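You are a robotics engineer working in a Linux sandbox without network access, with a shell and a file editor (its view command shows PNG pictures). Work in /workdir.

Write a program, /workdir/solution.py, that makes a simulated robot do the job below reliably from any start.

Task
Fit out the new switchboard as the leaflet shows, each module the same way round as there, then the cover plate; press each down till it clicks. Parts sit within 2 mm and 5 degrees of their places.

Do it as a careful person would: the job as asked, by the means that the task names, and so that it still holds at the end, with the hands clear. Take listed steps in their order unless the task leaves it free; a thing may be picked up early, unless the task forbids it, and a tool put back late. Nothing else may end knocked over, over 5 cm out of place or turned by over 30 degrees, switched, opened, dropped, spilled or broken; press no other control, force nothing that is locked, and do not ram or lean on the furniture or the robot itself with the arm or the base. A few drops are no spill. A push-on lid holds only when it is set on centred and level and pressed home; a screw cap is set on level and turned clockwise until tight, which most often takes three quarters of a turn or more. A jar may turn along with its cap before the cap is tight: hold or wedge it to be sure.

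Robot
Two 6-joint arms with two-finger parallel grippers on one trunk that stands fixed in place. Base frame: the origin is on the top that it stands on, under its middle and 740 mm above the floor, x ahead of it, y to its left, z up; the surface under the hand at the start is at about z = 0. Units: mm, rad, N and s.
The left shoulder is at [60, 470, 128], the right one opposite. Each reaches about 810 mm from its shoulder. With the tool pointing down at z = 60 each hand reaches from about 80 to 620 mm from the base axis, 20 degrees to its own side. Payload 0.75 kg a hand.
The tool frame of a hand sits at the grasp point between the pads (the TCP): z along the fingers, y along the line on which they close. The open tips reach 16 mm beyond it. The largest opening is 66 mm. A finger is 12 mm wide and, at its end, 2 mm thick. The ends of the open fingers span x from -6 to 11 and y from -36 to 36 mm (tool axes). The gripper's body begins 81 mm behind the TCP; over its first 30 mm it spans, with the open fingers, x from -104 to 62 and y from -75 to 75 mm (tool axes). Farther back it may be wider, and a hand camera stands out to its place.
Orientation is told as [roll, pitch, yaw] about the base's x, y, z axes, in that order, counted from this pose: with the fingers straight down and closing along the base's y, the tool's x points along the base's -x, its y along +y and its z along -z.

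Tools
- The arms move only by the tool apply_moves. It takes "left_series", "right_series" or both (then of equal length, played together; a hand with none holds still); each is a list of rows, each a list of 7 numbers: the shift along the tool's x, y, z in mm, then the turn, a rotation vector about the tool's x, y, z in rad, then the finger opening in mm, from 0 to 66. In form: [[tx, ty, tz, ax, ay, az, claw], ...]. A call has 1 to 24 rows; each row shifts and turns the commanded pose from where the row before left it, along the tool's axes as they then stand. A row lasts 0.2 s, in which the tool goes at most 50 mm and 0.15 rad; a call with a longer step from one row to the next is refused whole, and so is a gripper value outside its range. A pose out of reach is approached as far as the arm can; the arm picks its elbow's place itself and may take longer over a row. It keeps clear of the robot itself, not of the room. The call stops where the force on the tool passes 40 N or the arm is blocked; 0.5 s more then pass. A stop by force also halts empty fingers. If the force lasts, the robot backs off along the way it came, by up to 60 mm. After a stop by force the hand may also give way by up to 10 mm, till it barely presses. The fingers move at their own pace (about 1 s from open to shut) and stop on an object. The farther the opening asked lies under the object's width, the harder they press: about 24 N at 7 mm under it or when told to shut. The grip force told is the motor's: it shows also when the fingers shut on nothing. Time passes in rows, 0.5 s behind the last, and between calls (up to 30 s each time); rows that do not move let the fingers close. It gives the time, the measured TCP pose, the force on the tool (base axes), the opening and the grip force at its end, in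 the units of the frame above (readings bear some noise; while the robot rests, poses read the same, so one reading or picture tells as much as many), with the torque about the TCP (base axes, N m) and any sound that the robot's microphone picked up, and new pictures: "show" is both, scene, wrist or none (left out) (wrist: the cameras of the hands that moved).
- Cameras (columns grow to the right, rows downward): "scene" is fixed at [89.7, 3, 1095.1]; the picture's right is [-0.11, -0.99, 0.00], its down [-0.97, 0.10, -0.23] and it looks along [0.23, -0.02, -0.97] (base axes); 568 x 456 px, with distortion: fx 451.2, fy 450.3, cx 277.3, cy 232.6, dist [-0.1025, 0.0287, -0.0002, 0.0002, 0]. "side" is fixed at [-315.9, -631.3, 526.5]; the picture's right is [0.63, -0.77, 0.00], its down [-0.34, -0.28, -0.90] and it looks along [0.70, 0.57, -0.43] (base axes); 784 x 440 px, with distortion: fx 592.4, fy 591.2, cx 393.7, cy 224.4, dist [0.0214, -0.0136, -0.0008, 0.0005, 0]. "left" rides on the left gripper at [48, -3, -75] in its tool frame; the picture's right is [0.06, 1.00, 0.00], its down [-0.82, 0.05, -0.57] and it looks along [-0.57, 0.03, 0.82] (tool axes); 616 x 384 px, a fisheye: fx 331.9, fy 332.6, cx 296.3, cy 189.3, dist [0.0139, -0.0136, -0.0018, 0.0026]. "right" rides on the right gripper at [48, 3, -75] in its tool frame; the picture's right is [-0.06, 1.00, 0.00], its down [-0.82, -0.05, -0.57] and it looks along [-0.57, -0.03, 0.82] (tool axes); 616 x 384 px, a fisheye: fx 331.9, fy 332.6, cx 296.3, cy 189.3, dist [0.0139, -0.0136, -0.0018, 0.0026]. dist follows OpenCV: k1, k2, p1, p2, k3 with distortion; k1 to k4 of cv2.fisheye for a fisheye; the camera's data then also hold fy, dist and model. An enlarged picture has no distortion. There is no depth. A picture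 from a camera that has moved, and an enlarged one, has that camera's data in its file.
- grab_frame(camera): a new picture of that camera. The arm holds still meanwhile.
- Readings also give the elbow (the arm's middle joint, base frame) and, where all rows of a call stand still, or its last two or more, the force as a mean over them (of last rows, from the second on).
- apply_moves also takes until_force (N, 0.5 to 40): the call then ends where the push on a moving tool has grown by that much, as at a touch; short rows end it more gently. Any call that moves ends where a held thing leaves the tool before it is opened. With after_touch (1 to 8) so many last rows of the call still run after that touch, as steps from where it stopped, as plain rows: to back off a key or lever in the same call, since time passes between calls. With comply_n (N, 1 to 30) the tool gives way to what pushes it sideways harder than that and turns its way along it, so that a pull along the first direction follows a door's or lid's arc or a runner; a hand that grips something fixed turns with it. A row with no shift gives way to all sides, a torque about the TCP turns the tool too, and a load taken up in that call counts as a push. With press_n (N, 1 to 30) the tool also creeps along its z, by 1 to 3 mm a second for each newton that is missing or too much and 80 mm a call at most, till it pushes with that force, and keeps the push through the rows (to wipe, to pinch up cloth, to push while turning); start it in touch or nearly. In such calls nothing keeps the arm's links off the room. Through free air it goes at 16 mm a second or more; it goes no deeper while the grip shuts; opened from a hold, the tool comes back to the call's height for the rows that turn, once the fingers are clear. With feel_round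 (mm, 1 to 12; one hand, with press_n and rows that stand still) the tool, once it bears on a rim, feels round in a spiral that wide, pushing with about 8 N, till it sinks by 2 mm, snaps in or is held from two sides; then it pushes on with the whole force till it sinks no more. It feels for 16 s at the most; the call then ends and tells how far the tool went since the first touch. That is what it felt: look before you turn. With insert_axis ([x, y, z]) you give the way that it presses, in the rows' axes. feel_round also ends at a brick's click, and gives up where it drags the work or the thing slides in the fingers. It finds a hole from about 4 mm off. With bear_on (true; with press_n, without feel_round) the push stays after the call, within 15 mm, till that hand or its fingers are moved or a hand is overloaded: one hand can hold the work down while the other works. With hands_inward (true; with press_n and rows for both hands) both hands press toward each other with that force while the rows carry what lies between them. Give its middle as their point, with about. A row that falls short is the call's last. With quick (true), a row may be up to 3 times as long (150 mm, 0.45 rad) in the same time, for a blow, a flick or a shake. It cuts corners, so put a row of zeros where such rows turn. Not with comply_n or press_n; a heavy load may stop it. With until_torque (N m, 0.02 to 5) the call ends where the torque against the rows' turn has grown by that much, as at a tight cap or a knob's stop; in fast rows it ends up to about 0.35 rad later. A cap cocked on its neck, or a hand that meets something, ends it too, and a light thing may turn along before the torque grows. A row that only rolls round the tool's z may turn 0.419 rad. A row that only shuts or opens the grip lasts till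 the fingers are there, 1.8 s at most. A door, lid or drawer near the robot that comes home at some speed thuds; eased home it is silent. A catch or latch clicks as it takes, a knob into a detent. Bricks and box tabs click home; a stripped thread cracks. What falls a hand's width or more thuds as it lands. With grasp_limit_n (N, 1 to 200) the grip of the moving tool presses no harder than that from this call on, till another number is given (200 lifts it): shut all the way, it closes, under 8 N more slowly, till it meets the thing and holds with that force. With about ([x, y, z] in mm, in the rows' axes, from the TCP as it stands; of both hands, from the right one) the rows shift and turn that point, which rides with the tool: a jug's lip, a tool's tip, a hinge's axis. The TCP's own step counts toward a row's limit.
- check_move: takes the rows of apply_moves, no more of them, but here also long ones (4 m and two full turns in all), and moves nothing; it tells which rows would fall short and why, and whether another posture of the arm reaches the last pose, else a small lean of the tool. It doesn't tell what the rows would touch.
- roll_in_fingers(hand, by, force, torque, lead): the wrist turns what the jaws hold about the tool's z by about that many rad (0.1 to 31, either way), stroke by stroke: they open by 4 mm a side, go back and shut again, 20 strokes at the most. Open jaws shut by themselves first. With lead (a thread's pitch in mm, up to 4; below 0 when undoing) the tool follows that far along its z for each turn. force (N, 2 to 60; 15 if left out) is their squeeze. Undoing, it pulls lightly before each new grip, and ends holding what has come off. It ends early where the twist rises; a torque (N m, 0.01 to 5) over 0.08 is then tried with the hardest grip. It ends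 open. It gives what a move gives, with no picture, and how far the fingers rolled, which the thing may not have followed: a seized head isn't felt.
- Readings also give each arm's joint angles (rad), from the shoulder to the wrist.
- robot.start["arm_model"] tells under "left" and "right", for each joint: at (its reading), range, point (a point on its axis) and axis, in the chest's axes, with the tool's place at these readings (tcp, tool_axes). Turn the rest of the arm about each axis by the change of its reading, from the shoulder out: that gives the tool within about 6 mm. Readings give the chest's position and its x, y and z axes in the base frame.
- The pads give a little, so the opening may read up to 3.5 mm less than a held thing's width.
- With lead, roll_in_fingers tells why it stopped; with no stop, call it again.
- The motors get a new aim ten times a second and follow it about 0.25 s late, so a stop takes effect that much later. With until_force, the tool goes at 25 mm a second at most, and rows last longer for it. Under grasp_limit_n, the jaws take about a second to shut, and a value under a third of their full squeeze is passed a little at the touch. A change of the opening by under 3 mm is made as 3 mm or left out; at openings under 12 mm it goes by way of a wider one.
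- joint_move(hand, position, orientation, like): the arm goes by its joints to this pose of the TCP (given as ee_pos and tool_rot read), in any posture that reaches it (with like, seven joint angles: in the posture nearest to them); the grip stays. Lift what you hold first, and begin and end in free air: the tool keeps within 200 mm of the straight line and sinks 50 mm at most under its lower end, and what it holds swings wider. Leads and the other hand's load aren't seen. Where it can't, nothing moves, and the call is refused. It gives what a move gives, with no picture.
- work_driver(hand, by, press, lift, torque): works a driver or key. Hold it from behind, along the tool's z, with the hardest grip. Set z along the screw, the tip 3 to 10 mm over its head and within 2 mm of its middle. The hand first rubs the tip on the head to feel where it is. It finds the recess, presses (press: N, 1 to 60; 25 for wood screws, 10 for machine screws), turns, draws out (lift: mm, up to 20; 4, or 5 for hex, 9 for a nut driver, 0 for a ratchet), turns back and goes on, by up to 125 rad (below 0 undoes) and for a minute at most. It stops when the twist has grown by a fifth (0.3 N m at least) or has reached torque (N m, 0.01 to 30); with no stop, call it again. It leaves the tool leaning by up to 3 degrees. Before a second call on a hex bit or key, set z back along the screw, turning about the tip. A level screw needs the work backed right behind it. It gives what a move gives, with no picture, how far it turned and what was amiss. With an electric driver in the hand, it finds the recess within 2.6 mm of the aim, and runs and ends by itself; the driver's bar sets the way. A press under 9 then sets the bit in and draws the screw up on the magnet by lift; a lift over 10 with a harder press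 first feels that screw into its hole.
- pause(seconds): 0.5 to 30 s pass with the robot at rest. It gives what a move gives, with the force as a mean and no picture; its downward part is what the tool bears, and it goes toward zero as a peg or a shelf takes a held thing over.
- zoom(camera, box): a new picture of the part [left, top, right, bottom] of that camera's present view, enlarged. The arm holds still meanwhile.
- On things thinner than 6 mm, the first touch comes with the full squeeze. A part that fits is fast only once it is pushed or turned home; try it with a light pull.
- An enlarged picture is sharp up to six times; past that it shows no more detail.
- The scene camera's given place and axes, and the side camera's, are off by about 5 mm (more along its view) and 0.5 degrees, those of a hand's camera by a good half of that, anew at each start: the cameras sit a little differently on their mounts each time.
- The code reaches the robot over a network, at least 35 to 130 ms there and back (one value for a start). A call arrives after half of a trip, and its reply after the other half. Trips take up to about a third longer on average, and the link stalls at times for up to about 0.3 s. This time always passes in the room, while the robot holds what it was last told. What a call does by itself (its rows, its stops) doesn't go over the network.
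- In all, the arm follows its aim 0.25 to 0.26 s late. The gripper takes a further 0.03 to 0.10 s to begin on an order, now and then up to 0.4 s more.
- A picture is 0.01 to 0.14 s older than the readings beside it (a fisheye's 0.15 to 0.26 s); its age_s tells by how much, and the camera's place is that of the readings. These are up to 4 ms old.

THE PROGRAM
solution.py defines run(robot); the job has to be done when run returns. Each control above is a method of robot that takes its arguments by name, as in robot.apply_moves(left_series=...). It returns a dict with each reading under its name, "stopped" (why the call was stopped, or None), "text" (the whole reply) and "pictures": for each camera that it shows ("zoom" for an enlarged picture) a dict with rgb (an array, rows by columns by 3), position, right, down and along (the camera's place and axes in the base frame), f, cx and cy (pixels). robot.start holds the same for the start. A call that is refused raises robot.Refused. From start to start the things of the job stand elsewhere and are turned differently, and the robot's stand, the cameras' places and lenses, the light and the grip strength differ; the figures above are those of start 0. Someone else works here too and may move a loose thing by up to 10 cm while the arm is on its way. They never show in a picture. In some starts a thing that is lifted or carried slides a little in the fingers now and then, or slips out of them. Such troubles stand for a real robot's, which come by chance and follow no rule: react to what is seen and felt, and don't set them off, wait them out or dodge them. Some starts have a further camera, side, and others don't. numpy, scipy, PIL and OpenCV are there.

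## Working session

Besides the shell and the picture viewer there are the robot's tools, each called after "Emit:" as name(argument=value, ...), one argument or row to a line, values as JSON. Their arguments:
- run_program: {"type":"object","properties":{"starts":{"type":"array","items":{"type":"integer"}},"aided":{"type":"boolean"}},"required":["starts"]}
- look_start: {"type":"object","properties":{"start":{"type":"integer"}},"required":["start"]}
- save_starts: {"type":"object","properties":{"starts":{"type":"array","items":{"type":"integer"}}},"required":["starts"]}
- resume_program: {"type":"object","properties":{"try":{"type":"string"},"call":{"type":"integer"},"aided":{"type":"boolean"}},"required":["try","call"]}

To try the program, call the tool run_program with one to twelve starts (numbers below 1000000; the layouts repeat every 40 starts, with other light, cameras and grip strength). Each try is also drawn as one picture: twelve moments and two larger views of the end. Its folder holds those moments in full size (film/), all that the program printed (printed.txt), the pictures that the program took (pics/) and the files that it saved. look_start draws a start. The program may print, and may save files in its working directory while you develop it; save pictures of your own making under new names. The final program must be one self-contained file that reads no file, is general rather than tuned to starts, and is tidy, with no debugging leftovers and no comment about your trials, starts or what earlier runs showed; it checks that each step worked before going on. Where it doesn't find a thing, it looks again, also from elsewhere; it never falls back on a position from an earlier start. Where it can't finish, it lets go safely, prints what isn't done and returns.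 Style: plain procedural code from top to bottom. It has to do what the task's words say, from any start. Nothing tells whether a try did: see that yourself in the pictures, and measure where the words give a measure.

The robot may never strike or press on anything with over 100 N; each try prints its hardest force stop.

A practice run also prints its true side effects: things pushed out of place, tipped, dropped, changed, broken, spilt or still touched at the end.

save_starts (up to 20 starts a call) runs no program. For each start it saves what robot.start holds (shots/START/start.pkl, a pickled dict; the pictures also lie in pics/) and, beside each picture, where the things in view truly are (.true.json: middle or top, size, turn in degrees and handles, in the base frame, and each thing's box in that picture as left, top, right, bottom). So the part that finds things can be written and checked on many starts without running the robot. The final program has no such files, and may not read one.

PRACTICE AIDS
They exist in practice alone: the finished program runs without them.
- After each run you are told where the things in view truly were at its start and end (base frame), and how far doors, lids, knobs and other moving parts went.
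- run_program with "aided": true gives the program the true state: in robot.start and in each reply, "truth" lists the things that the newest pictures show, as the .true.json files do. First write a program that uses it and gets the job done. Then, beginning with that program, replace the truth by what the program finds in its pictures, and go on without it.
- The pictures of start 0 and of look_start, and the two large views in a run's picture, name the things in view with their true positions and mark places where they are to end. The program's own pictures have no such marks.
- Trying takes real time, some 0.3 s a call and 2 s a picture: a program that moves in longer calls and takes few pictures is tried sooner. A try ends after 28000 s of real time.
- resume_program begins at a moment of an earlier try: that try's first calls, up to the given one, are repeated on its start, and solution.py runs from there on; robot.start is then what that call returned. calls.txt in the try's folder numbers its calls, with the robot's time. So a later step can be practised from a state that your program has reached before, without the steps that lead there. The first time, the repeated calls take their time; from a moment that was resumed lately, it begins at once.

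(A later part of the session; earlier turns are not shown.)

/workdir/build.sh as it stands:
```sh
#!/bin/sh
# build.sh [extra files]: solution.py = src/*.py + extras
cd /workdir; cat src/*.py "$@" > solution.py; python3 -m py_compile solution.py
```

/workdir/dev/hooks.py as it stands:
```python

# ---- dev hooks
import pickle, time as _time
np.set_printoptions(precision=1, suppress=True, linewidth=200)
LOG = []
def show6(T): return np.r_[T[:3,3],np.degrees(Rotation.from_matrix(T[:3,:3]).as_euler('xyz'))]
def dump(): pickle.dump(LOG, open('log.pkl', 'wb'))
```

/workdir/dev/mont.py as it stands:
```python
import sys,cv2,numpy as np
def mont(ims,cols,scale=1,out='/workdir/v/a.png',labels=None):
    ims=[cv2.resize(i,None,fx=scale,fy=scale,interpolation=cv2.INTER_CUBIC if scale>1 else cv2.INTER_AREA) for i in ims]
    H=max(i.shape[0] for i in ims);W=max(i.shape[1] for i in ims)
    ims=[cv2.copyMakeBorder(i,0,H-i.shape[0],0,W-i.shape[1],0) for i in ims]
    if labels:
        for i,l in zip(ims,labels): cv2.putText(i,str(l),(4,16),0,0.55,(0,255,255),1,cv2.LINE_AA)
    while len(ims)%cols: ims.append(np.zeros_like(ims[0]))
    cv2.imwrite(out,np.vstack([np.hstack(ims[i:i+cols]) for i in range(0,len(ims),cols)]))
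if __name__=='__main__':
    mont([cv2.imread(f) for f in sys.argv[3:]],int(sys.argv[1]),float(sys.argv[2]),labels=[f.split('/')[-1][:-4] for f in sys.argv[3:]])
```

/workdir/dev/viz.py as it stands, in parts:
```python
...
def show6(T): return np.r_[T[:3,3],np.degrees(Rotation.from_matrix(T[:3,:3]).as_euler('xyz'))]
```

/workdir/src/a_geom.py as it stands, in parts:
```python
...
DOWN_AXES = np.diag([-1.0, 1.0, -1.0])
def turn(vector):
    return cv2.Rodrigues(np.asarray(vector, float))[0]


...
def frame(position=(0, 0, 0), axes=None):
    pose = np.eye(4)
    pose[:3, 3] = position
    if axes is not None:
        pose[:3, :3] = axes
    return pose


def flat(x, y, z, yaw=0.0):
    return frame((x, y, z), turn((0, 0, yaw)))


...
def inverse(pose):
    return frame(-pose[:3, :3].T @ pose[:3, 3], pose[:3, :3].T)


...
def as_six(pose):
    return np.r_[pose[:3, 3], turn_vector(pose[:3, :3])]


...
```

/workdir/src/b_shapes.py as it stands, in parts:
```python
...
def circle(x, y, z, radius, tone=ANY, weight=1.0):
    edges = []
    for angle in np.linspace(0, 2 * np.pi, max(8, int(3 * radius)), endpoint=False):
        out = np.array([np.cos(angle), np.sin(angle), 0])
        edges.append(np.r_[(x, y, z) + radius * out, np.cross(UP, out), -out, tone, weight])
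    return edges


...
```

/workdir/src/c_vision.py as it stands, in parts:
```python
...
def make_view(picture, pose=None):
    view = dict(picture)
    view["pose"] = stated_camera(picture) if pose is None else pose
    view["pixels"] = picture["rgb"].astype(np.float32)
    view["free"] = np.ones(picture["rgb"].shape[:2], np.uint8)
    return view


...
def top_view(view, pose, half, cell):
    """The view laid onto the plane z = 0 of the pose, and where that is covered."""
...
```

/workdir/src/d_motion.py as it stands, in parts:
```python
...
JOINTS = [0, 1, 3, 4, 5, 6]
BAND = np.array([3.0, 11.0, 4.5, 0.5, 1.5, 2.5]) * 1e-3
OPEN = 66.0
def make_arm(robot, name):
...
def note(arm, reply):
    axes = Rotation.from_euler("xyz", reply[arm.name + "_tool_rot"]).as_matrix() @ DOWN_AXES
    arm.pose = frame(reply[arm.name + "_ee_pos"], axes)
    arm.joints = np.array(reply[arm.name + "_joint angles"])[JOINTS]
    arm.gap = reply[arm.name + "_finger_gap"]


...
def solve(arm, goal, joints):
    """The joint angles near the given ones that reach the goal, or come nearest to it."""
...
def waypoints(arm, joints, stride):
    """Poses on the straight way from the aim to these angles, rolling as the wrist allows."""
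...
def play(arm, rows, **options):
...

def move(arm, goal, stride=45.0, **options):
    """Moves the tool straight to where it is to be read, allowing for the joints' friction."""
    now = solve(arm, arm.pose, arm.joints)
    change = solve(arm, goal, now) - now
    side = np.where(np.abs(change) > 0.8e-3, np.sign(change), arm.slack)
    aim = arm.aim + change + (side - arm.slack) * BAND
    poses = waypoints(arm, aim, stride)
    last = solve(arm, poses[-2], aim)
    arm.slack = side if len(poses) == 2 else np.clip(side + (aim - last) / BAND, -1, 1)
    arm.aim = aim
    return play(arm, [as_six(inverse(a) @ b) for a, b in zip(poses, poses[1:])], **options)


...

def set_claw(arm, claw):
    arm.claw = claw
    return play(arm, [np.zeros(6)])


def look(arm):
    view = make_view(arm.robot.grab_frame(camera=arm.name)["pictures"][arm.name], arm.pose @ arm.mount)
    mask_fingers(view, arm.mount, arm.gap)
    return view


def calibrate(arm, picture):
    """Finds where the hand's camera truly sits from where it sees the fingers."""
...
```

Emit:
run_program(
  starts=[0],
)

```text
start 0: the program ran to its end; ended at 34 s after 44 calls; force stops 0; side effects: none; picture: runs/008_start0/film.png
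truly, at the start (base frame, mm): switchboard box middle [333.0, -13.0, 24.0], turned -88.0 degrees; white switch module middle [407.0, 405.0, 20.0], turned -87.0 degrees; white switch module middle [329.0, 239.0, 20.0], turned -87.0 degrees; white switch module middle [412.0, 299.0, 20.0], turned -87.0 degrees; white switch module middle [321.0, 400.0, 20.0], turned -87.0 degrees; fan regulator module middle [332.0, 180.0, 24.0], turned -87.0 degrees; pilot lamp module middle [409.0, 352.0, 19.0], turned -87.0 degrees; red switch module middle [326.0, 294.0, 20.0], turned -87.0 degrees; socket module middle [418.0, 184.0, 18.0], turned -87.0 degrees; charger module middle [415.0, 244.0, 18.0], turned -87.0 degrees; blank module middle [323.0, 347.0, 18.0], turned -87.0 degrees; cover plate middle [293.0, -314.0, 17.0], turned -12.0 degrees; cover tray middle [369.0, -347.0, 9.0], turned -112.0 degrees; module tray middle [369.0, 288.0, 6.0], turned -87.0 degrees; folded yellow baby t-shirt middle [270.0, -755.0, 30.0], turned -89.0 degrees; folded yellow baby t-shirt middle [278.0, -752.0, 10.0], turned -91.0 degrees
truly, at the end (base frame, mm): switchboard box middle [333.0, -13.0, 24.0], turned -88.0 degrees; white switch module middle [407.0, 405.0, 20.0], turned -87.0 degrees; white switch module middle [358.0, 47.0, 45.0], turned -88.0 degrees; white switch module middle [412.0, 299.0, 20.0], turned -87.0 degrees; white switch module middle [321.0, 400.0, 20.0], turned -87.0 degrees; fan regulator module middle [332.0, 180.0, 24.0], turned -87.0 degrees; pilot lamp module middle [409.0, 352.0, 19.0], turned -87.0 degrees; red switch module middle [326.0, 294.0, 20.0], turned -87.0 degrees; socket module middle [418.0, 184.0, 18.0], turned -87.0 degrees;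 charger module middle [415.0, 244.0, 18.0], turned -87.0 degrees; blank module middle [323.0, 347.0, 18.0], turned -87.0 degrees; cover plate middle [293.0, -314.0, 17.0], turned -12.0 degrees; cover tray middle [369.0, -347.0, 9.0], turned -112.0 degrees; module tray middle [370.0, 288.0, 6.0], turned -87.0 degrees; switchboard leaflet middle [625.0, -52.0, 133.0], turned -90.0 degrees; folded yellow baby t-shirt middle [270.0, -755.0, 30.0], turned -89.0 degrees
] gap 43.0  []
held [   2.6    0.1   16.4 -179.9    0.   179.8] 0.96 [1.  0.6 2.4] [0.4 0.3 0.2]
box [328.2  -9.1  52.5  -3.5  -1.3 -85.2] 0.91 rel [-1.3 -0.5 19.9 -0.3  0.2  0.1]
mv t 22.1 p [359.5  47.8  90.3] err [ 1.  -2.7  2.8] aim-p [-1.4 -2.4  8.5] F [-4.1, 5.6, -3.4] gap 43.0  []
held [   2.5    0.1   16.6 -179.8    0.1  179.8] 0.98 [1.  0.7 2.4] [0.4 0.2 0.2]
box [328.1 -10.2  53.8  -3.5  -1.4 -85.2] 0.88 rel [ 2.1  0.9 23.4  0.3 -0.4  0.2]
mv t 23.1 p [357.7  49.9  88.4] err [-0.7  0.3 -0.5] aim-p [-2.4 -0.4  6.3] F [5.4, -5.4, 0.7] gap 43.0  []
held [   2.5    0.2   16.7 -179.6    0.1  179.7] 0.98 [1.  0.6 2.4] [0.4 0.2 0.2]
box [328.   -8.7  52.6  -3.5  -1.2 -85.3] 0.88 rel [ 1.1 -0.7 22.3  0.2 -0.1 -0.1]
in t 24.6 p [358.3  51.   78.3] err [ 0.4  0.2 -1.7] aim-p [-0.6  1.3 -3.3] F [0.8, -2.3, 3.3] gap 43.0  []
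  rel [-0.2  0.5 12.3  0.1 -0.2  0. ]
held [   2.6    0.1   16.5 -179.9   -0.   179.8] 0.86 [1.1 0.7 2.4] [0.4 0.3 0.3]
box [329.   -8.9  52.3  -3.5  -1.3 -85. ] 0.87 rel [-0.4 -0.3 12.8 -0.2  0.  -0.3]
in t 25.8 p [358.5  50.5  71.8] err [ 0.2  0.  -1.7] aim-p [-3.3 -0.3 -1.6] F [2.1, -2.1, 2.8] gap 43.0  []
  rel [-0.1  0.3  6.3 -0.2  0.3 -0.1]
in t 26.8 p [358.4  50.6  68.5] err [0.4 0.3 0. ] aim-p [-3.2 -1.6  9.7] F [8.5, -10.8, 0.4] gap 43.0  []
  rel [-0.2  0.5  3.   0.1  0.1  0.1]
in t 28.0 p [358.4  50.5  67.1] err [0.6 0.2 1.6] aim-p [-4.5 -0.9 -3.2] F [5.1, -5.2, 10.9] gap 43.0  []
  rel [-0.1  0.6  1.6  0.2 -0.1  0.1]
held [   2.6    0.1   16.5 -179.9    0.   179.9] 0.8 [1.3 1.  2.6] [0.6 0.4 0.3]
box [329.7  -8.5  52.5  -3.3  -1.2 -84.9] 0.87 rel [ 0.3 -0.   1.2  0.1 -0.2 -0.1]
in t 29.1 p [358.7  50.8  66.5] err [0.6 0.2 4.6] aim-p [-5.  -0.9 -7.7] F [3.1, -2.5, 11.6] gap 43.0  ['heard: snap']
  rel [ 0.   0.3  0.6  0.  -0.3  0.1]
in t 29.9 p [358.7  50.8  66.5] err [0.6 0.2 4.6] aim-p [ -5.6  -1.  -12.3] F [-1.2, 4.7, 14.5] gap 43.0  []
  rel [ 0.   0.3  0.6  0.  -0.3  0.1]
in t 30.7 p [358.7  50.8  66.5] err [0.6 0.2 4.6] aim-p [ -6.2  -1.1 -16.9] F [2.5, 0.2, 20.9] gap 43.0  []
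  rel [ 0.   0.3  0.6 -0.  -0.3 -0. ]
in t 31.5 p [358.6  50.8  66.5] err [0.5 0.2 4.6] aim-p [ -6.8  -1.2 -21.5] F [-3.8, 6.3, 24.5] gap 43.0  []
  rel [ 0.1  0.3  0.6  0.1 -0.6 -0. ]
open t 32.5 p [362.7  51.   67. ] err  aim-p [-10.9  -1.4 -22. ] F [-0.9, 4.2, 23.2] gap 52.0  []
up t 33.5 p [355.2  49.5  89.6] err [ -7.5  -1.5 -27.4] aim-p [-0.8 -3.6 19.2] F [2.2, -3.6, -4.7] gap 52.0  []
final [-0.3 -0.   0.7 -0.9 -0.  -0.2] 0.8927977313095814
```

```bash
cd /workdir && head -38 runs/008_start0/printed.txt | cut -c1-170; ls runs/008_start0 runs/008_start0/pics | head -30; head -5 runs/008_start0/calls.txt | cut -c1-200; du -sh runs/008_start0
```

```text
True
mv t 2.9 p [328.7 235.9 107.7] err [-0.5 -0.2 -0.9] aim-p [-1.3  0.2 -4.3] F [0.9, -0.7, 3.9] gap 66.0  []
mv t 3.7 p [329.5 236.1 107.9] err [ 0.3 -0.  -0.7] aim-p [0.1 1.6 4.3] F [7.0, -6.5, -0.3] gap 66.0  []
module [322.5 241.   22.6  -2.9  -2.2 -83.3] 0.91 [1.2 1.1 5.5] [0.7 0.3 0.3]
mv t 4.8 p [325.5 242.2  70.8] err [0.6 2.  1.6] aim-p [-1.2  0.1 -4.9] F [0.2, -1.0, 2.8] gap 66.0  []
mv t 5.6 p [323.8 240.5  67.1] err [-1.1  0.3 -2.1] aim-p [-1.4 -1.8 -2.8] F [-1.7, 1.4, 3.1] gap 66.0  []
module [324.7 242.2  22.6  -3.1  -2.1 -83.2] 0.99 [0.9 0.7 2.8] [0.4 0.3 0.2]
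mv t 6.5 p [328.5 240.4  55.4] err [ 1.8 -0.3  0.2] aim-p [-1.9  0.2 -3. ] F [1.9, -1.3, 4.0] gap 66.0  []
mv t 7.3 p [325.8 239.3  54. ] err [-0.9 -1.4 -1.2] aim-p [-2.8  0.5 -1.8] F [0.6, -1.3, 2.7] gap 66.0  []
module [325.4 242.5  22.6  -2.7  -1.9 -83. ] 0.99 [0.8 0.6 2.2] [0.4 0.2 0.2]
[325.7, 239.5, 53.8] [0.681, 0.143, 0.0, 2.002, 0.07, 1.007, -0.81]
[325.5, 239.6, 53.6] [0.681, 0.143, 0.0, 2.004, 0.07, 1.007, -0.81]
[325.5, 239.8, 53.2] [0.681, 0.143, 0.0, 2.004, 0.07, 1.007, -0.81]
dn t 11.5 p [327.2 240.9  41.5] err [0.7 0.6 0.2] aim-p [-1.6  1.2 -2. ] F [0.7, -1.3, 3.5] gap 66.0  []
dn t 12.3 p [326.3 241.1  39.6] err [-0.2  0.8 -1.7] aim-p [-2.8 -1.2 -0.3] F [2.1, -1.7, 2.9] gap 66.0  []
expect [  2.    0.   16.9 179.9  -0.  179.9]
close t 14.0 p [325.  241.4  39.3] err  aim-p [-1.5 -1.5  0. ] F [-2.3, 1.4, 3.1] gap 43.0  []
24.1
up t 15.0 p [322.5 239.9 112.3] err [-2.5 -1.5  3. ] aim-p [ 2.9 -1.7  7.2] F [-0.7, 0.1, -5.2] gap 43.0  []
held [  2.5   0.1  16.4 179.9   0.4 179.9] 0.9 [1.  0.7 2.6] [0.4 0.3 0.2]
mv t 16.8 p [364.2  44.6 123.2] err [ 0.3  0.4 -0.2] aim-p [ 1.7 -1.6 -1.6] F [-7.7, 11.0, -3.2] gap 43.0  []
mv t 17.7 p [366.5  43.8 121.2] err [ 2.6 -0.4 -2.2] aim-p [-1.6 -0.1  9.5] F [9.7, -14.3, 1.6] gap 43.0  []
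held [   2.6    0.    16.4  179.7    0.2 -180. ] 0.93 [1.  0.7 2.5] [0.4 0.3 0.3]
box [325.8  -9.9  51.9  -3.7  -1.3 -85.6] 0.97 rel [ 6.8  8.3 56.8  3.5  1.9 -2.2]
mv t 18.6 p [359.7  52.4  99. ] err [ 2.2  2.5 -0.8] aim-p [-1.5 -0.9 10.1] F [10.2, -14.4, 1.0] gap 43.0  []
mv t 19.4 p [356.   49.2 100.4] err [-1.5 -0.7  0.6] aim-p [-1.3 -3.6 12.3] F [-1.8, 1.5, -4.9] gap 43.0  []
held [   2.5    0.1   16.5 -180.     0.2  179.8] 0.97 [1.  0.6 2.3] [0.4 0.2 0.2]
box [326.9  -9.7  53.1  -3.6  -1.3 -85.4] 0.92 rel [ 0.9 -2.1 34.1  0.2 -0.  -0.3]
mv t 20.4 p [358.4  51.4  92.2] err [0.9 1.4 2.1] aim-p [-1.3 -1.1 -3.8] F [2.0, -5.0, 2.6] gap 43.0  []
held [  2.6   0.1  16.4 180.    0.1 179.8] 0.97 [0.9 0.6 2.3] [0.3 0.2 0.2]
box [329.1  -8.1  51.4  -3.7  -1.2 -85. ] 0.89 rel [ 0.4 -1.2 27.7  0.2 -0.4 -0.3]
mv t 21.2 p [357.9  51.7  85.4] err [-1.4  0.  -1. ] aim-p [ 0.2 -0.9 -2.8] F [-4.9, 5.1, 1.2] gap 43.0  []
held [   2.6    0.1   16.4 -179.9    0.   179.8] 0.96 [1.  0.6 2.4] [0.4 0.3 0.2]
box [328.2  -9.1  52.5  -3.5  -1.3 -85.2] 0.91 rel [-1.3 -0.5 19.9 -0.3  0.2  0.1]
mv t 22.1 p [359.5  47.8  90.3] err [ 1.  -2.7  2.8] aim-p [-1.4 -2.4  8.5] F [-4.1, 5.6, -3.4] gap 43.0  []
held [   2.5    0.1   16.6 -179.8    0.1  179.8] 0.98 [1.  0.7 2.4] [0.4 0.2 0.2]
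box [328.1 -10.2  53.8  -3.5  -1.4 -85.2] 0.88 rel [ 2.1  0.9 23.4  0.3 -0.4  0.2]
mv t 23.1 p [357.7  49.9  88.4] err [-0.7  0.3 -0.5] aim-p [-2.4 -0.4  6.3] F [5.4, -5.4, 0.7] gap 43.0  []
runs/008_start0:
calls.txt
film
film.png
log.pkl
pics
printed.txt
solution.py

runs/008_start0/pics:
000_left.json
000_left.png
000_right.json
000_right.png
000_scene.json
000_scene.png
000_side.json
000_side.png
003_left.json
003_left.png
007_left.json
007_left.png
010_left.json
010_left.png
019_left.json
019_left.png
023_left.json
023_left.png
026_left.json
026_left.png
1 2.9 s apply_moves
2 3.7 s apply_moves
3 3.7 s grab_frame
4 4.8 s apply_moves
5 5.6 s apply_moves
56M	runs/008_start0
```

```bash
cd /workdir
cat > /tmp/r.py <<'E'
exec(open('dev/viz.py').read())
ims=[]
for s in (0,39,37,18,20,21):
    st=pickle.load(open(f'shots/{s}/start.pkl','rb'))
    v=make_view(st['pictures']['scene'])
    im,c=top_view(v,flat(300,0,0,-np.pi/2),(600,400),2.5)
    im=np.ascontiguousarray(im[::-1,:,::-1]).astype(np.uint8)
    P=lambda x,y:(int((600-y)/2.5),int((700-x)/2.5))
    for y in(470,-470): cv2.circle(im,P(60,y),int(575/2.5),(0,255,255),1)
    cv2.drawMarker(im,P(0,0),(0,0,255))
    ims.append(im);print(s,v['pose'][:3,3])
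mont(ims,3,1,labels=(0,39,37,18,20,21))
E
python3 /tmp/r.py
```

```text
0 [  89.7    3.  1095.1]
39 [-405.6 -641.4 1177.5]
37 [-260.9 -497.7  861.6]
18 [ -473.3 -1123.4  1254.8]
20 [ 506.8 -793.2  657.4]
21 [ 564.3 -694.9  710.1]
```

View /workdir/v/a.png

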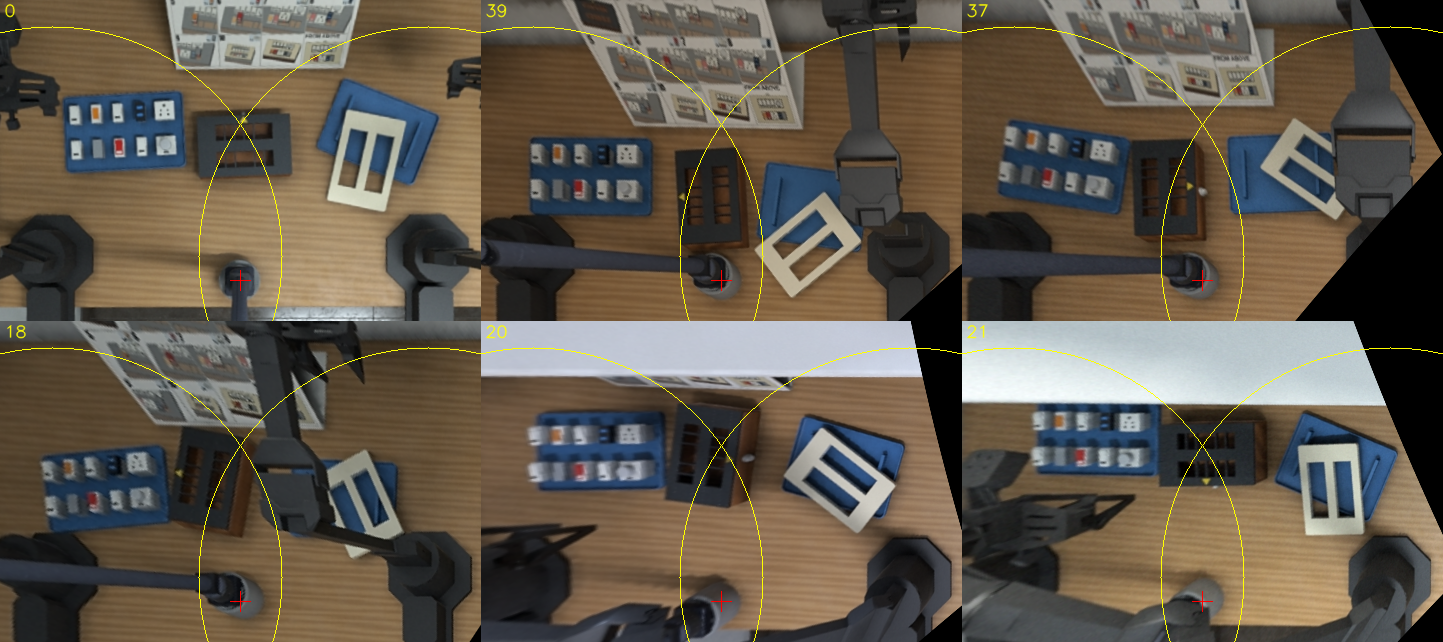

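```bash
cd /workdir && python3 - <<'E'
import re
s=open('src/d_motion.py').read()
a=s.index('def move(arm');b=s.index('def set_claw')
s=s[:a]+'''def drive(arm, aim, stride=45.0, **options):
    poses = waypoints(arm, aim, stride)
    arm.aim = aim
    return play(arm, [as_six(inverse(a) @ b) for a, b in zip(poses, poses[1:])], **options)


def move(arm, goal, stride=45.0):
    """Moves the tool straight through free air, allowing for the joints' sag and friction."""
    now = solve(arm, arm.pose, arm.joints)
    joints = solve(arm, goal, now)
    arm.sag = arm.aim - now - arm.slack * BAND
    arm.slack = np.clip(arm.slack + (joints - now) / 1.5e-3, -1, 1)
    return drive(arm, joints + arm.sag + arm.slack * BAND, stride)


def ease(arm):
    """Takes the load off a tool that has met something, and leaves it where it is."""
    arm.slack = np.zeros(6)
    return drive(arm, solve(arm, arm.pose, arm.joints) + arm.sag, 15.0)


'''+s[b:]
s=s.replace("BAND = np.array([3.0, 11.0, 4.5, 0.5, 1.5, 2.5]) * 1e-3","BAND = np.array([2.0, 8.0, 3.0, 0.5, 1.0, 2.0]) * 1e-3")
s=s.replace("def look(arm):\n","def look(arm):\n    note(arm, arm.robot.pause(seconds=0.5))\n")
open('src/d_motion.py','w').write(s)
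E
cat > dev/e2.py <<'E'
def run(robot):
    try: main(robot)
    finally: dump()
def down(x,y,z,yaw=0,tilt=0): return flat(x,y,z,yaw)@frame(axes=turn((0,tilt,0))@DOWN_AXES)
def main(robot):
    T={x['name']:x for x in robot.start['truth']}
    arms={h:make_arm(robot,h) for h in('left','right')}
    for h,a in arms.items(): calibrate(a,robot.start['pictures'][h])
    L,R=arms['left'],arms['right']
    def shot(a,tag,g):
        r=move(a,g)
        if r['stopped']: print(tag,r['stopped'])
        v=look(a);LOG.append((tag,a.name,{k:v[k] for k in v if k not in('pixels','free')},a.pose,a.joints,a.mount,a.gap,g))
    move(R,down(250,-450,220))
    shot(L,'tray',down(170,290,190))
    shot(L,'box',down(170,40,190))
    move(L,down(250,400,220))
    shot(R,'cover',down(170,-300,190))
    bx,by=T['switchboard box']['centre'][:2] if 'switchboard box' in T else (300,0)
    c=T.get('cover plate')
    if c:
        y=np.radians((c['yaw']+90)%180-90)
        shot(R,'cover1',down(*c['centre'][:2],130,y));shot(R,'cover2',down(*c['centre'][:2],65,y))
        move(R,down(250,-450,220))
    for a,sg in((L,1),(R,-1)):
        for yaw,z,tilt in((0,130,0),(-1.2,130,0),(-1.2,190,0.3),(-2.2,130,0),(1.2,130,0),(-0.6,110,-0.3)):
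            yaw*=sg
            shot(a,'b',down(bx-50*np.cos(yaw),by+20*sg-50*np.sin(yaw),z,yaw,tilt))
        move(a,down(250,420*sg,220))
    LOG.append(('arms',{h:{k:v for k,v in vars(a).items() if k!='robot'} for h,a in arms.items()}))
E
./build.sh dev/hooks.py dev/e2.py
```

```text
(no output)
```

Emit:
run_program(
  starts=[0,2,13,29],
  aided=true,
)

```text
start 0: the program ran to its end; ended at 78 s after 61 calls; force stops 0; side effects: none; picture: runs/009_start0/film.png
truly, at the start (base frame, mm): switchboard box middle [333.0, -13.0, 24.0], turned -88.0 degrees; white switch module middle [407.0, 405.0, 20.0], turned -87.0 degrees; white switch module middle [329.0, 239.0, 20.0], turned -87.0 degrees; white switch module middle [412.0, 299.0, 20.0], turned -87.0 degrees; white switch module middle [321.0, 400.0, 20.0], turned -87.0 degrees; fan regulator module middle [332.0, 180.0, 24.0], turned -87.0 degrees; pilot lamp module middle [409.0, 352.0, 19.0], turned -87.0 degrees; red switch module middle [326.0, 294.0, 20.0], turned -87.0 degrees; socket module middle [418.0, 184.0, 18.0], turned -87.0 degrees; charger module middle [415.0, 244.0, 18.0], turned -87.0 degrees; blank module middle [323.0, 347.0, 18.0], turned -87.0 degrees; cover plate middle [293.0, -314.0, 17.0], turned -12.0 degrees; cover tray middle [369.0, -347.0, 9.0], turned -112.0 degrees; module tray middle [369.0, 288.0, 6.0], turned -87.0 degrees; folded yellow baby t-shirt middle [270.0, -755.0, 30.0], turned -89.0 degrees; folded yellow baby t-shirt middle [278.0, -752.0, 10.0], turned -91.0 degrees
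truly, at the end (base frame, mm): switchboard box middle [333.0, -13.0, 24.0], turned -88.0 degrees; white switch module middle [407.0, 405.0, 20.0], turned -87.0 degrees; white switch module middle [329.0, 239.0, 20.0], turned -87.0 degrees; white switch module middle [412.0, 299.0, 20.0], turned -87.0 degrees; white switch module middle [321.0, 400.0, 20.0], turned -87.0 degrees; fan regulator module middle [332.0, 180.0, 24.0], turned -87.0 degrees; pilot lamp module middle [409.0, 352.0, 19.0], turned -87.0 degrees; red switch module middle [326.0, 294.0, 20.0], turned -87.0 degrees; socket module middle [418.0, 184.0, 18.0], turned -87.0 degrees; charger module middle [415.0, 244.0, 18.0], turned -87.0 degrees; blank module middle [323.0, 347.0, 18.0], turned -87.0 degrees; cover plate middle [293.0, -314.0, 17.0], turned -12.0 degrees; module tray middle [369.0, 288.0, 6.0], turned -87.0 degrees; switchboard leaflet middle [625.0, -52.0, 133.0], turned -90.0 degrees; cover tray middle [369.0, -347.0, 9.0], turned -112.0 degrees

start 2: the program ran to its end; ended at 77 s after 60 calls; force stops 2, the hardest at 54 N; side effects: none; picture: runs/009_start2/film.png
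truly, at the start (base frame, mm): switchboard box middle [237.0, -29.0, 24.0], turned 43.0 degrees; white switch module middle [432.0, 405.0, 20.0], turned -95.0 degrees; white switch module middle [332.0, 252.0, 20.0], turned -95.0 degrees; white switch module middle [423.0, 300.0, 20.0], turned -95.0 degrees; white switch module middle [346.0, 413.0, 20.0], turned -95.0 degrees; fan regulator module middle [327.0, 192.0, 24.0], turned -95.0 degrees; pilot lamp module middle [427.0, 352.0, 19.0], turned -95.0 degrees; red switch module middle [337.0, 307.0, 20.0], turned -95.0 degrees; socket module middle [413.0, 185.0, 18.0], turned -95.0 degrees; charger module middle [418.0, 245.0, 18.0], turned -95.0 degrees; blank module middle [342.0, 360.0, 18.0], turned -95.0 degrees; cover plate middle [329.0, -404.0, 19.0], turned 30.0 degrees; cover tray middle [336.0, -351.0, 9.0], turned -74.0 degrees; module tray middle [379.0, 294.0, 6.0], turned -95.0 degrees; folded yellow baby t-shirt middle [270.0, -755.0, 30.0], turned -89.0 degrees; folded yellow baby t-shirt middle [278.0, -752.0, 10.0], turned -91.0 degrees
truly, at the end (base frame, mm): switchboard box middle [237.0, -29.0, 24.0], turned 43.0 degrees; white switch module middle [432.0, 405.0, 20.0], turned -95.0 degrees; white switch module middle [332.0, 252.0, 20.0], turned -95.0 degrees; white switch module middle [423.0, 300.0, 20.0], turned -95.0 degrees; white switch module middle [346.0, 413.0, 20.0], turned -95.0 degrees; fan regulator module middle [327.0, 192.0, 24.0], turned -95.0 degrees; pilot lamp module middle [427.0, 352.0, 19.0], turned -95.0 degrees; red switch module middle [337.0, 307.0, 20.0], turned -95.0 degrees; socket module middle [413.0, 185.0, 18.0], turned -95.0 degrees; charger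 module middle [418.0, 245.0, 18.0], turned -95.0 degrees; blank module middle [342.0, 360.0, 18.0], turned -95.0 degrees; cover plate middle [329.0, -404.0, 19.0], turned 30.0 degrees; switchboard leaflet middle [623.0, -47.0, 133.0], turned -90.0 degrees; module tray middle [379.0, 294.0, 6.0], turned -95.0 degrees; cover tray middle [336.0, -351.0, 9.0], turned -74.0 degrees
b stopped in row 10 (right hand): the force on the tool passed its limit at 54 N (the readings are from after the stop) (hand on the other arm); the commanded pose is now the measured one

start 13: the program ran to its end; ended at 92 s after 63 calls; force stops 0; side effects: none; picture: runs/009_start13/film.png
truly, at the start (base frame, mm): switchboard box middle [251.0, -32.0, 24.0], turned -69.0 degrees; white switch module middle [410.0, 410.0, 20.0], turned -86.0 degrees; white switch module middle [337.0, 243.0, 20.0], turned -86.0 degrees; white switch module middle [418.0, 304.0, 20.0], turned -86.0 degrees; white switch module middle [325.0, 404.0, 20.0], turned -86.0 degrees; fan regulator module middle [341.0, 183.0, 24.0], turned -86.0 degrees; pilot lamp module middle [414.0, 357.0, 19.0], turned -86.0 degrees; red switch module middle [333.0, 298.0, 20.0], turned -86.0 degrees; socket module middle [427.0, 190.0, 18.0], turned -86.0 degrees; charger module middle [422.0, 250.0, 18.0], turned -86.0 degrees; blank module middle [329.0, 351.0, 18.0], turned -86.0 degrees; cover plate middle [441.0, -391.0, 21.0], turned 105.0 degrees; cover tray middle [354.0, -344.0, 9.0], turned -72.0 degrees; folded yellow baby t-shirt middle [270.0, -755.0, 30.0], turned -89.0 degrees; folded yellow baby t-shirt middle [278.0, -752.0, 10.0], turned -91.0 degrees; module tray middle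 [376.0, 292.0, 6.0], turned -86.0 degrees
truly, at the end (base frame, mm): switchboard box middle [251.0, -32.0, 24.0], turned -69.0 degrees; white switch module middle [410.0, 410.0, 20.0], turned -86.0 degrees; white switch module middle [337.0, 243.0, 20.0], turned -86.0 degrees; white switch module middle [418.0, 304.0, 20.0], turned -86.0 degrees; white switch module middle [325.0, 404.0, 20.0], turned -86.0 degrees; fan regulator module middle [341.0, 183.0, 24.0], turned -86.0 degrees; pilot lamp module middle [414.0, 357.0, 19.0], turned -86.0 degrees; red switch module middle [333.0, 298.0, 20.0], turned -86.0 degrees; socket module middle [427.0, 190.0, 18.0], turned -86.0 degrees; charger module middle [422.0, 250.0, 18.0], turned -86.0 degrees; blank module middle [329.0, 351.0, 18.0], turned -86.0 degrees; cover plate middle [532.0, -368.0, 10.0], turned 109.0 degrees; module tray middle [376.0, 292.0, 6.0], turned -86.0 degrees; cover tray middle [356.0, -344.0, 9.0], turned -72.0 degrees; switchboard leaflet middle [631.0, -22.0, 133.0], turned -90.0 degrees

start 29: the program ran to its end; ended at 79 s after 60 calls; force stops 1, the hardest at 55 N; side effects: none; picture: runs/009_start29/film.png
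truly, at the start (base frame, mm): switchboard box middle [231.0, -23.0, 24.0], turned 11.0 degrees; white switch module middle [446.0, 406.0, 20.0], turned -88.0 degrees; white switch module middle [365.0, 243.0, 20.0], turned -88.0 degrees; white switch module middle [449.0, 300.0, 20.0], turned -88.0 degrees; white switch module middle [360.0, 404.0, 20.0], turned -88.0 degrees; fan regulator module middle [366.0, 183.0, 24.0], turned -88.0 degrees; pilot lamp module middle [447.0, 353.0, 19.0], turned -88.0 degrees; red switch module middle [363.0, 298.0, 20.0], turned -88.0 degrees; socket module middle [452.0, 186.0, 18.0], turned -88.0 degrees; charger module middle [451.0, 246.0, 18.0], turned -88.0 degrees; blank module middle [361.0, 351.0, 18.0], turned -88.0 degrees; cover plate middle [336.0, -323.0, 19.0], turned 17.0 degrees; module tray middle [406.0, 290.0, 6.0], turned -88.0 degrees; switchboard leaflet middle [626.0, -36.0, 133.0], turned -92.0 degrees; cover tray middle [355.0, -288.0, 9.0], turned -91.0 degrees
truly, at the end (base frame, mm): switchboard box middle [231.0, -23.0, 24.0], turned 11.0 degrees; white switch module middle [446.0, 406.0, 20.0], turned -88.0 degrees; white switch module middle [365.0, 243.0, 20.0], turned -88.0 degrees; white switch module middle [449.0, 300.0, 20.0], turned -88.0 degrees; white switch module middle [360.0, 404.0, 20.0], turned -88.0 degrees; fan regulator module middle [366.0, 183.0, 24.0], turned -88.0 degrees; pilot lamp module middle [447.0, 353.0, 19.0], turned -88.0 degrees; red switch module middle [363.0, 298.0, 20.0], turned -88.0 degrees; socket module middle [452.0, 186.0, 18.0], turned -88.0 degrees; charger module middle [451.0, 246.0, 18.0], turned -88.0 degrees; blank module middle [361.0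, 351.0, 18.0], turned -88.0 degrees; cover plate middle [336.0, -323.0, 19.0], turned 17.0 degrees; switchboard leaflet middle [626.0, -36.0, 133.0], turned -92.0 degrees; cover tray middle [355.0, -288.0, 9.0], turned -91.0 degrees; module tray middle [406.0, 290.0, 6.0], turned -88.0 degrees
b stopped in row 10 (right hand): the force on the tool passed its limit at 55 N (the readings are from after the stop) (hand on the other arm); the commanded pose is now the measured one
```

```bash
cd /workdir && for s in 2 29; do grep -n -i -B1 "stop" runs/009_start$s/calls.txt | cut -c1-250; done; cat > /tmp/r.py <<'E'
exec(open('dev/viz.py').read())
for s in (2,29):
    L=pickle.load(open(f'runs/009_start{s}/log.pkl','rb'))
    for e in L[:-1]:
        print(s,e[0],e[1],show6(e[7]@frame(axes=DOWN_AXES)),e[3][:3,3]-e[7][:3,3],e[4])
E
python3 /tmp/r.py; sed -n 38,62p runs/009_start29/calls.txt | tr '\n' ';'
```

```text
2 tray left [170. 290. 190.   0.   0.   0.] [ 0.2  1.3 -0.9] [ 1.02 -0.49  2.17  0.    1.46  1.02]
2 box left [170.  40. 190.   0.   0.   0.] [-1.  -1.5 -3.9] [ 1.33  0.31  1.29 -0.01  1.55  1.33]
2 cover right [ 170. -300.  190.    0.    0.    0.] [-0.9 -2.1 -5. ] [ 1.   -0.5   2.19 -0.01  1.49  1.01]
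2 cover1 right [ 329. -404.  130.    0.    0.   30.] [-0.2  1.4  3.3] [ 0.24 -0.22  2.13  0.01  1.22 -0.28]
2 cover2 right [ 329. -404.   65.    0.    0.   30.] [5.9 1.1 3.2] [ 0.24 -0.1   2.25  0.    0.98 -0.29]
2 b left [187.  -9. 130.   0.   0.   0.] [  4.1   2.9 -13.2] [ 1.3   0.52  1.19 -0.01  1.45  1.3 ]
2 b left [218.88  37.6  130.     0.     0.   -68.75] [-0.18 -5.6   0.5 ] [ 1.22  0.4   1.34 -0.    1.41  0.03]
2 b left [218.88  37.6  190.     0.    17.19 -68.75] [1.02 0.9  2.9 ] [1.21 0.61 0.81 0.01 2.01 0.01]
2 b left [ 266.43   31.42  130.      0.      0.   -126.05] [-1.73  0.38 -3.6 ] [ 1.13  0.47  1.24 -0.    1.44 -1.07]
2 b left [218.88 -55.6  130.     0.     0.    68.75] [ 0.32 -1.3   3.6 ] [1.28 0.77 0.7  0.   1.67 2.48]
2 b left [195.73  19.23 110.     0.   -17.19 -34.38] [  5.07 -13.93   0.8 ] [ 1.34  0.37  1.47 -0.16  1.15  1.23]
2 b right [187. -49. 130.   0.   0.   0.] [ 37.3 -64.1   1.2] [ 1.16  0.19  1.65 -0.04  1.36  1.22]
2 b right [218.88 -95.6  130.     0.     0.    68.75] [ 24.22 -14.3    3.8 ] [ 1.1   0.18  1.66 -0.01  1.3   0.1 ]
2 b right [218.88 -95.6  190.     0.    17.19  68.75] [ 22.22 -16.4  -46.6 ] [ 1.11  0.21  1.59 -0.01  1.4   0.08]
2 b right [266.43 -89.42 130.     0.     0.   126.05] [-24.83 -22.18  14.3 ] [ 1.1   0.21  1.58 -0.01  1.4   0.08]
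2 b right [218.88  -2.4  130.     0.     0.   -68.75] [  22.92 -109.1    14.4 ] [ 1.1   0.21  1.58 -0.01  1.41  0.07]
2 b right [195.73 -77.23 110.     0.   -17.19  34.38] [-67.03 -38.27  13.7 ] [ 1.3  -0.12  2.1   0.19  0.85  0.51]
29 tray left [170. 290. 190.   0.   0.   0.] [-0.5  0.1  1.3] [ 1.03 -0.49  2.16 -0.    1.47  1.03]
29 box left [170.  40. 190.   0.   0.   0.] [ 2.   1.5 -7.3] [ 1.32  0.3   1.32 -0.01  1.54  1.31]
29 cover right [ 170. -300.  190.    0.    0.    0.] [-2.6 -1.9 -2.9] [ 1.01 -0.52  2.19 -0.01  1.48  1.01]
29 cover1 right [ 336. -323.  130.    0.    0.   17.] [0.7 1.1 0.6] [ 0.48 -0.09  2.01  0.01  1.23  0.18]
29 cover2 right [ 336. -323.   65.    0.    0.   17.] [1.3 1.5 2. ] [0.49 0.01 2.13 0.01 1.   0.18]
29 b left [181.  -3. 130.   0.   0.   0.] [ 4.6  2.8 -7.3] [ 1.31  0.49  1.23 -0.01  1.45  1.31]
29 b left [212.88  43.6  130.     0.     0.   -68.75] [-0.38 -1.   -2.1 ] [ 1.23  0.36  1.41 -0.    1.38  0.03]
29 b left [212.88  43.6  190.     0.    17.19 -68.75] [ 0.72 -0.    2.5 ] [1.22 0.57 0.88 0.01 1.98 0.01]
29 b left [ 260.43   37.42  130.      0.      0.   -126.05] [-0.53  0.08 -3.8 ] [ 1.14  0.45  1.28  0.    1.43 -1.05]
29 b left [212.88 -49.6  130.     0.     0.    68.75] [2.12 0.5  2.8 ] [1.28 0.71 0.8  0.   1.62 2.48]
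29 b left [189.73  25.23 110.     0.   -17.19 -34.38] [  8.67 -28.43   3.1 ] [ 1.34  0.41  1.39 -0.14  1.21  1.46]
29 b right [181. -43. 130.   0.   0.   0.] [ 28.3 -81.1  12.4] [ 1.19  0.12  1.71 -0.04  1.36  1.2 ]
29 b right [212.88 -89.6  130.     0.     0.    68.75] [ 30.22 -18.2    7.9 ] [ 1.11  0.18  1.64 -0.03  1.31  0.05]
29 b right [212.88 -89.6  190.     0.    17.19  68.75] [ 30.42 -18.   -52.3 ] [ 1.11  0.18  1.64 -0.03  1.31  0.05]
29 b right [260.43 -83.42 130.     0.     0.   126.05] [-16.53 -24.18   7.8 ] [ 1.11  0.18  1.64 -0.02  1.31  0.04]
29 b right [212.88   3.6  130.     0.     0.   -68.75] [  31.12 -111.2     7.7 ] [ 1.11  0.18  1.64 -0.02  1.31  0.04]
29 b right [189.73 -71.23 110.     0.   -17.19  34.38] [-59.73 -50.97  -6.9 ] [ 1.33 -0.12  2.18  0.1   0.75  0.75]
38 47.6 s apply_moves;39 50.2 s apply_moves;40 51.3 s pause;41 51.4 s grab_frame;42 56.9 s apply_moves;43 57.9 s apply_moves;44 59.0 s pause;45 59.1 s grab_frame;46 59.9 s apply_moves;47 61.0 s pause;48 61.2 s grab_frame;49 66.6 s apply_moves;50 67.4 s apply_moves;51 68.5 s pause;52 68.7 s grab_frame;53 69.5 s apply_moves;54 70.3 s apply_moves;55 71.4 s pause;56 71.5 s grab_frame;57 75.0 s apply_moves;58 76.1 s pause;59 76.2 s grab_frame;60 79.0 s apply_moves;
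```

View /workdir/runs/009_start29/film.png

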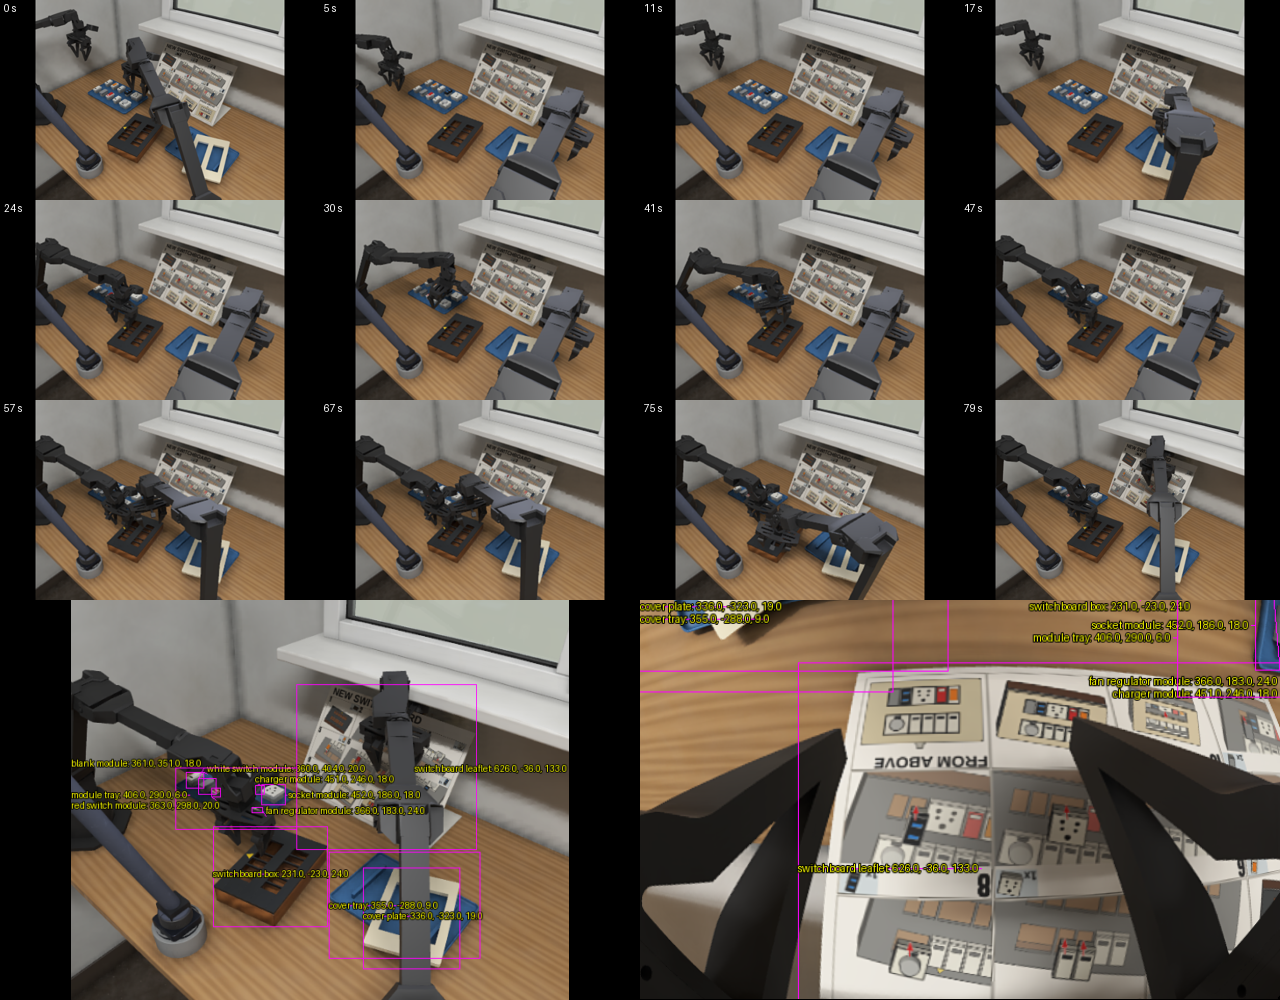

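```bash
cd /workdir && cat >> dev/hooks.py <<'E'
class Proxy:
    def __init__(s, robot):
        s._r = robot; s.start = robot.start; s.Refused = robot.Refused; s.n = 0; s.f = open('replies.txt', 'w')
    def __getattr__(s, name):
        fn = getattr(s._r, name)
        def call(**kw):
            r = fn(**kw); s.n += 1
            odd = [l for l in r.get('text', '').split('\n') if not l.startswith(('left', 'right', 'chest', 'time'))]
            h = 'left' if 'left_series' in kw else 'right' if 'right_series' in kw else None
            line = f"#{s.n} t={r.get('time')} {name} {kw.get('camera', '')}"
            if h: line += f"{h} rows={len(kw[h+'_series'])} claw={kw[h+'_series'][-1][6]:.0f} p={r[h+'_ee_pos']} rot={r[h+'_tool_rot']} F={r[h+'_wrist_force']} gap={r[h+'_finger_gap']} grip={r[h+'_gripper_force']} q={r[h+'_joint angles']}"
            s.f.write(line + (' | ' + ' | '.join(odd) if odd and name != 'grab_frame' else '') + '\n'); s.f.flush()
            return r
        return call
E
cat > dev/e3.py <<'E'
def down(x,y,z,yaw=0,tilt=0): return flat(x,y,z,yaw)@frame(axes=turn((0,tilt,0))@DOWN_AXES)
def run(robot):
    robot=Proxy(robot)
    L,R=make_arm(robot,'left'),make_arm(robot,'right')
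    move(R,down(250,-450,220));bx,by=231,-23
    for yaw,z,tilt in((0,130,0),(1.2,130,0),(-0.6,110,-0.3)):
        move(L,down(bx-50*np.cos(yaw),by+20-50*np.sin(yaw),z,yaw,tilt))
    move(L,down(250,420,220))
E
./build.sh dev/hooks.py dev/e3.py
```

```text
(no output)
```

Emit:
run_program(
  starts=[29],
)

```text
start 29: the program ran to its end; ended at 12 s after 5 calls; force stops 0; side effects: none; picture: runs/010_start29/film.png
truly, at the start (base frame, mm): switchboard box middle [231.0, -23.0, 24.0], turned 11.0 degrees; white switch module middle [446.0, 406.0, 20.0], turned -88.0 degrees; white switch module middle [365.0, 243.0, 20.0], turned -88.0 degrees; white switch module middle [449.0, 300.0, 20.0], turned -88.0 degrees; white switch module middle [360.0, 404.0, 20.0], turned -88.0 degrees; fan regulator module middle [366.0, 183.0, 24.0], turned -88.0 degrees; pilot lamp module middle [447.0, 353.0, 19.0], turned -88.0 degrees; red switch module middle [363.0, 298.0, 20.0], turned -88.0 degrees; socket module middle [452.0, 186.0, 18.0], turned -88.0 degrees; charger module middle [451.0, 246.0, 18.0], turned -88.0 degrees; blank module middle [361.0, 351.0, 18.0], turned -88.0 degrees; cover plate middle [336.0, -323.0, 19.0], turned 17.0 degrees; module tray middle [406.0, 290.0, 6.0], turned -88.0 degrees; switchboard leaflet middle [626.0, -36.0, 133.0], turned -92.0 degrees; cover tray middle [355.0, -288.0, 9.0], turned -91.0 degrees
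truly, at the end (base frame, mm): switchboard box middle [231.0, -23.0, 24.0], turned 11.0 degrees; white switch module middle [446.0, 406.0, 20.0], turned -88.0 degrees; white switch module middle [365.0, 243.0, 20.0], turned -88.0 degrees; white switch module middle [449.0, 300.0, 20.0], turned -88.0 degrees; white switch module middle [360.0, 404.0, 20.0], turned -88.0 degrees; fan regulator module middle [366.0, 183.0, 24.0], turned -88.0 degrees; pilot lamp module middle [447.0, 353.0, 19.0], turned -88.0 degrees; red switch module middle [363.0, 298.0, 20.0], turned -88.0 degrees; socket module middle [452.0, 186.0, 18.0], turned -88.0 degrees; charger module middle [451.0, 246.0, 18.0], turned -88.0 degrees; blank module middle [361.0, 351.0, 18.0], turned -88.0 degrees; cover plate middle [336.0, -323.0, 19.0], turned 17.0 degrees; cover tray middle [355.0, -288.0, 9.0], turned -91.0 degrees; folded yellow baby t-shirt middle [270.0, -755.0, 30.0], turned -89.0 degrees; folded yellow baby t-shirt middle [278.0, -752.0, 10.0], turned -91.0 degrees; module tray middle [406.0, 290.0, 6.0], turned -88.0 degrees
```

```bash
cd /workdir && cat runs/010_start29/replies.txt
```

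```text
#1 t=2.7 apply_moves right rows=10 claw=66 p=[250.1, -450.6, 219.4] rot=[0.014, -0.007, -0.002] F=[4.6, 1.1, 2.5] gap=66.1 grip=0.1 q=[0.087, -0.565, 0.0, 2.117, 0.014, 1.583, 0.089]
#2 t=5.3 apply_moves left rows=10 claw=66 p=[181.3, -1.0, 123.4] rot=[0.014, 0.0, 0.0] F=[-3.7, 10.2, -3.2] gap=66.1 grip=0.0 q=[1.319, 0.485, 0.0, 1.229, -0.002, 1.443, 1.319]
#3 t=7.9 apply_moves left rows=9 claw=66 p=[214.7, -50.8, 129.4] rot=[-0.002, -0.009, 1.199] F=[-5.2, 15.6, -4.0] gap=66.1 grip=0.0 q=[1.285, 0.731, 0.0, 0.78, -0.007, 1.635, 2.484]
#4 t=10.7 apply_moves left rows=15 claw=66 p=[198.4, 0.6, 111.0] rot=[-0.101, -0.159, 0.037] F=[4.3, -13.9, 0.6] gap=66.1 grip=0.0 q=[1.339, 0.401, 0.0, 1.419, -0.145, 1.194, 1.41]
#5 t=11.5 apply_moves left rows=10 claw=66 p=[197.7, 3.1, 111.2] rot=[-0.101, -0.159, 0.035] F=[3.4, -12.6, -0.4] gap=66.1 grip=0.1 q=[1.339, 0.393, 0.0, 1.431, -0.145, 1.19, 1.41]
```

```bash
cd /workdir && python3 - <<'E'
s=open('dev/hooks.py').read()
s=s.replace("if not l.startswith(('left', 'right', 'chest', 'time'))]","if l.split(':')[0] not in r and 'allow a turn' not in l] + ([str(r['stopped'])] if r.get('stopped') else [])")
open('dev/hooks.py','w').write(s)
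E
cat > dev/e3.py <<'E'
def down(x,y,z,yaw=0,tilt=0): return flat(x,y,z,yaw)@frame(axes=turn((0,tilt,0))@DOWN_AXES)
def run(robot):
    robot=Proxy(robot)
    L,R=make_arm(robot,'left'),make_arm(robot,'right')
    move(R,down(250,-450,220));bx,by=231,-23
    for yaw,z,tilt in((0,130,0),(1.2,130,0),(-0.6,110,-0.3)):
        r=move(L,down(bx-50*np.cos(yaw),by+20-50*np.sin(yaw),z,yaw,tilt))
    print(r['text'])
    r=move(L,down(250,420,220));print(r['text'][:700])
    print(robot.check_move(left_series=[[-30,0,0,0,0,0,66],[0,0,0,0,0,1.0,66],[0,0,0,0,0,1.0,66],[300,0,0,0,0,0,66]]))
E
./build.sh dev/hooks.py dev/e3.py
```

```text
(no output)
```

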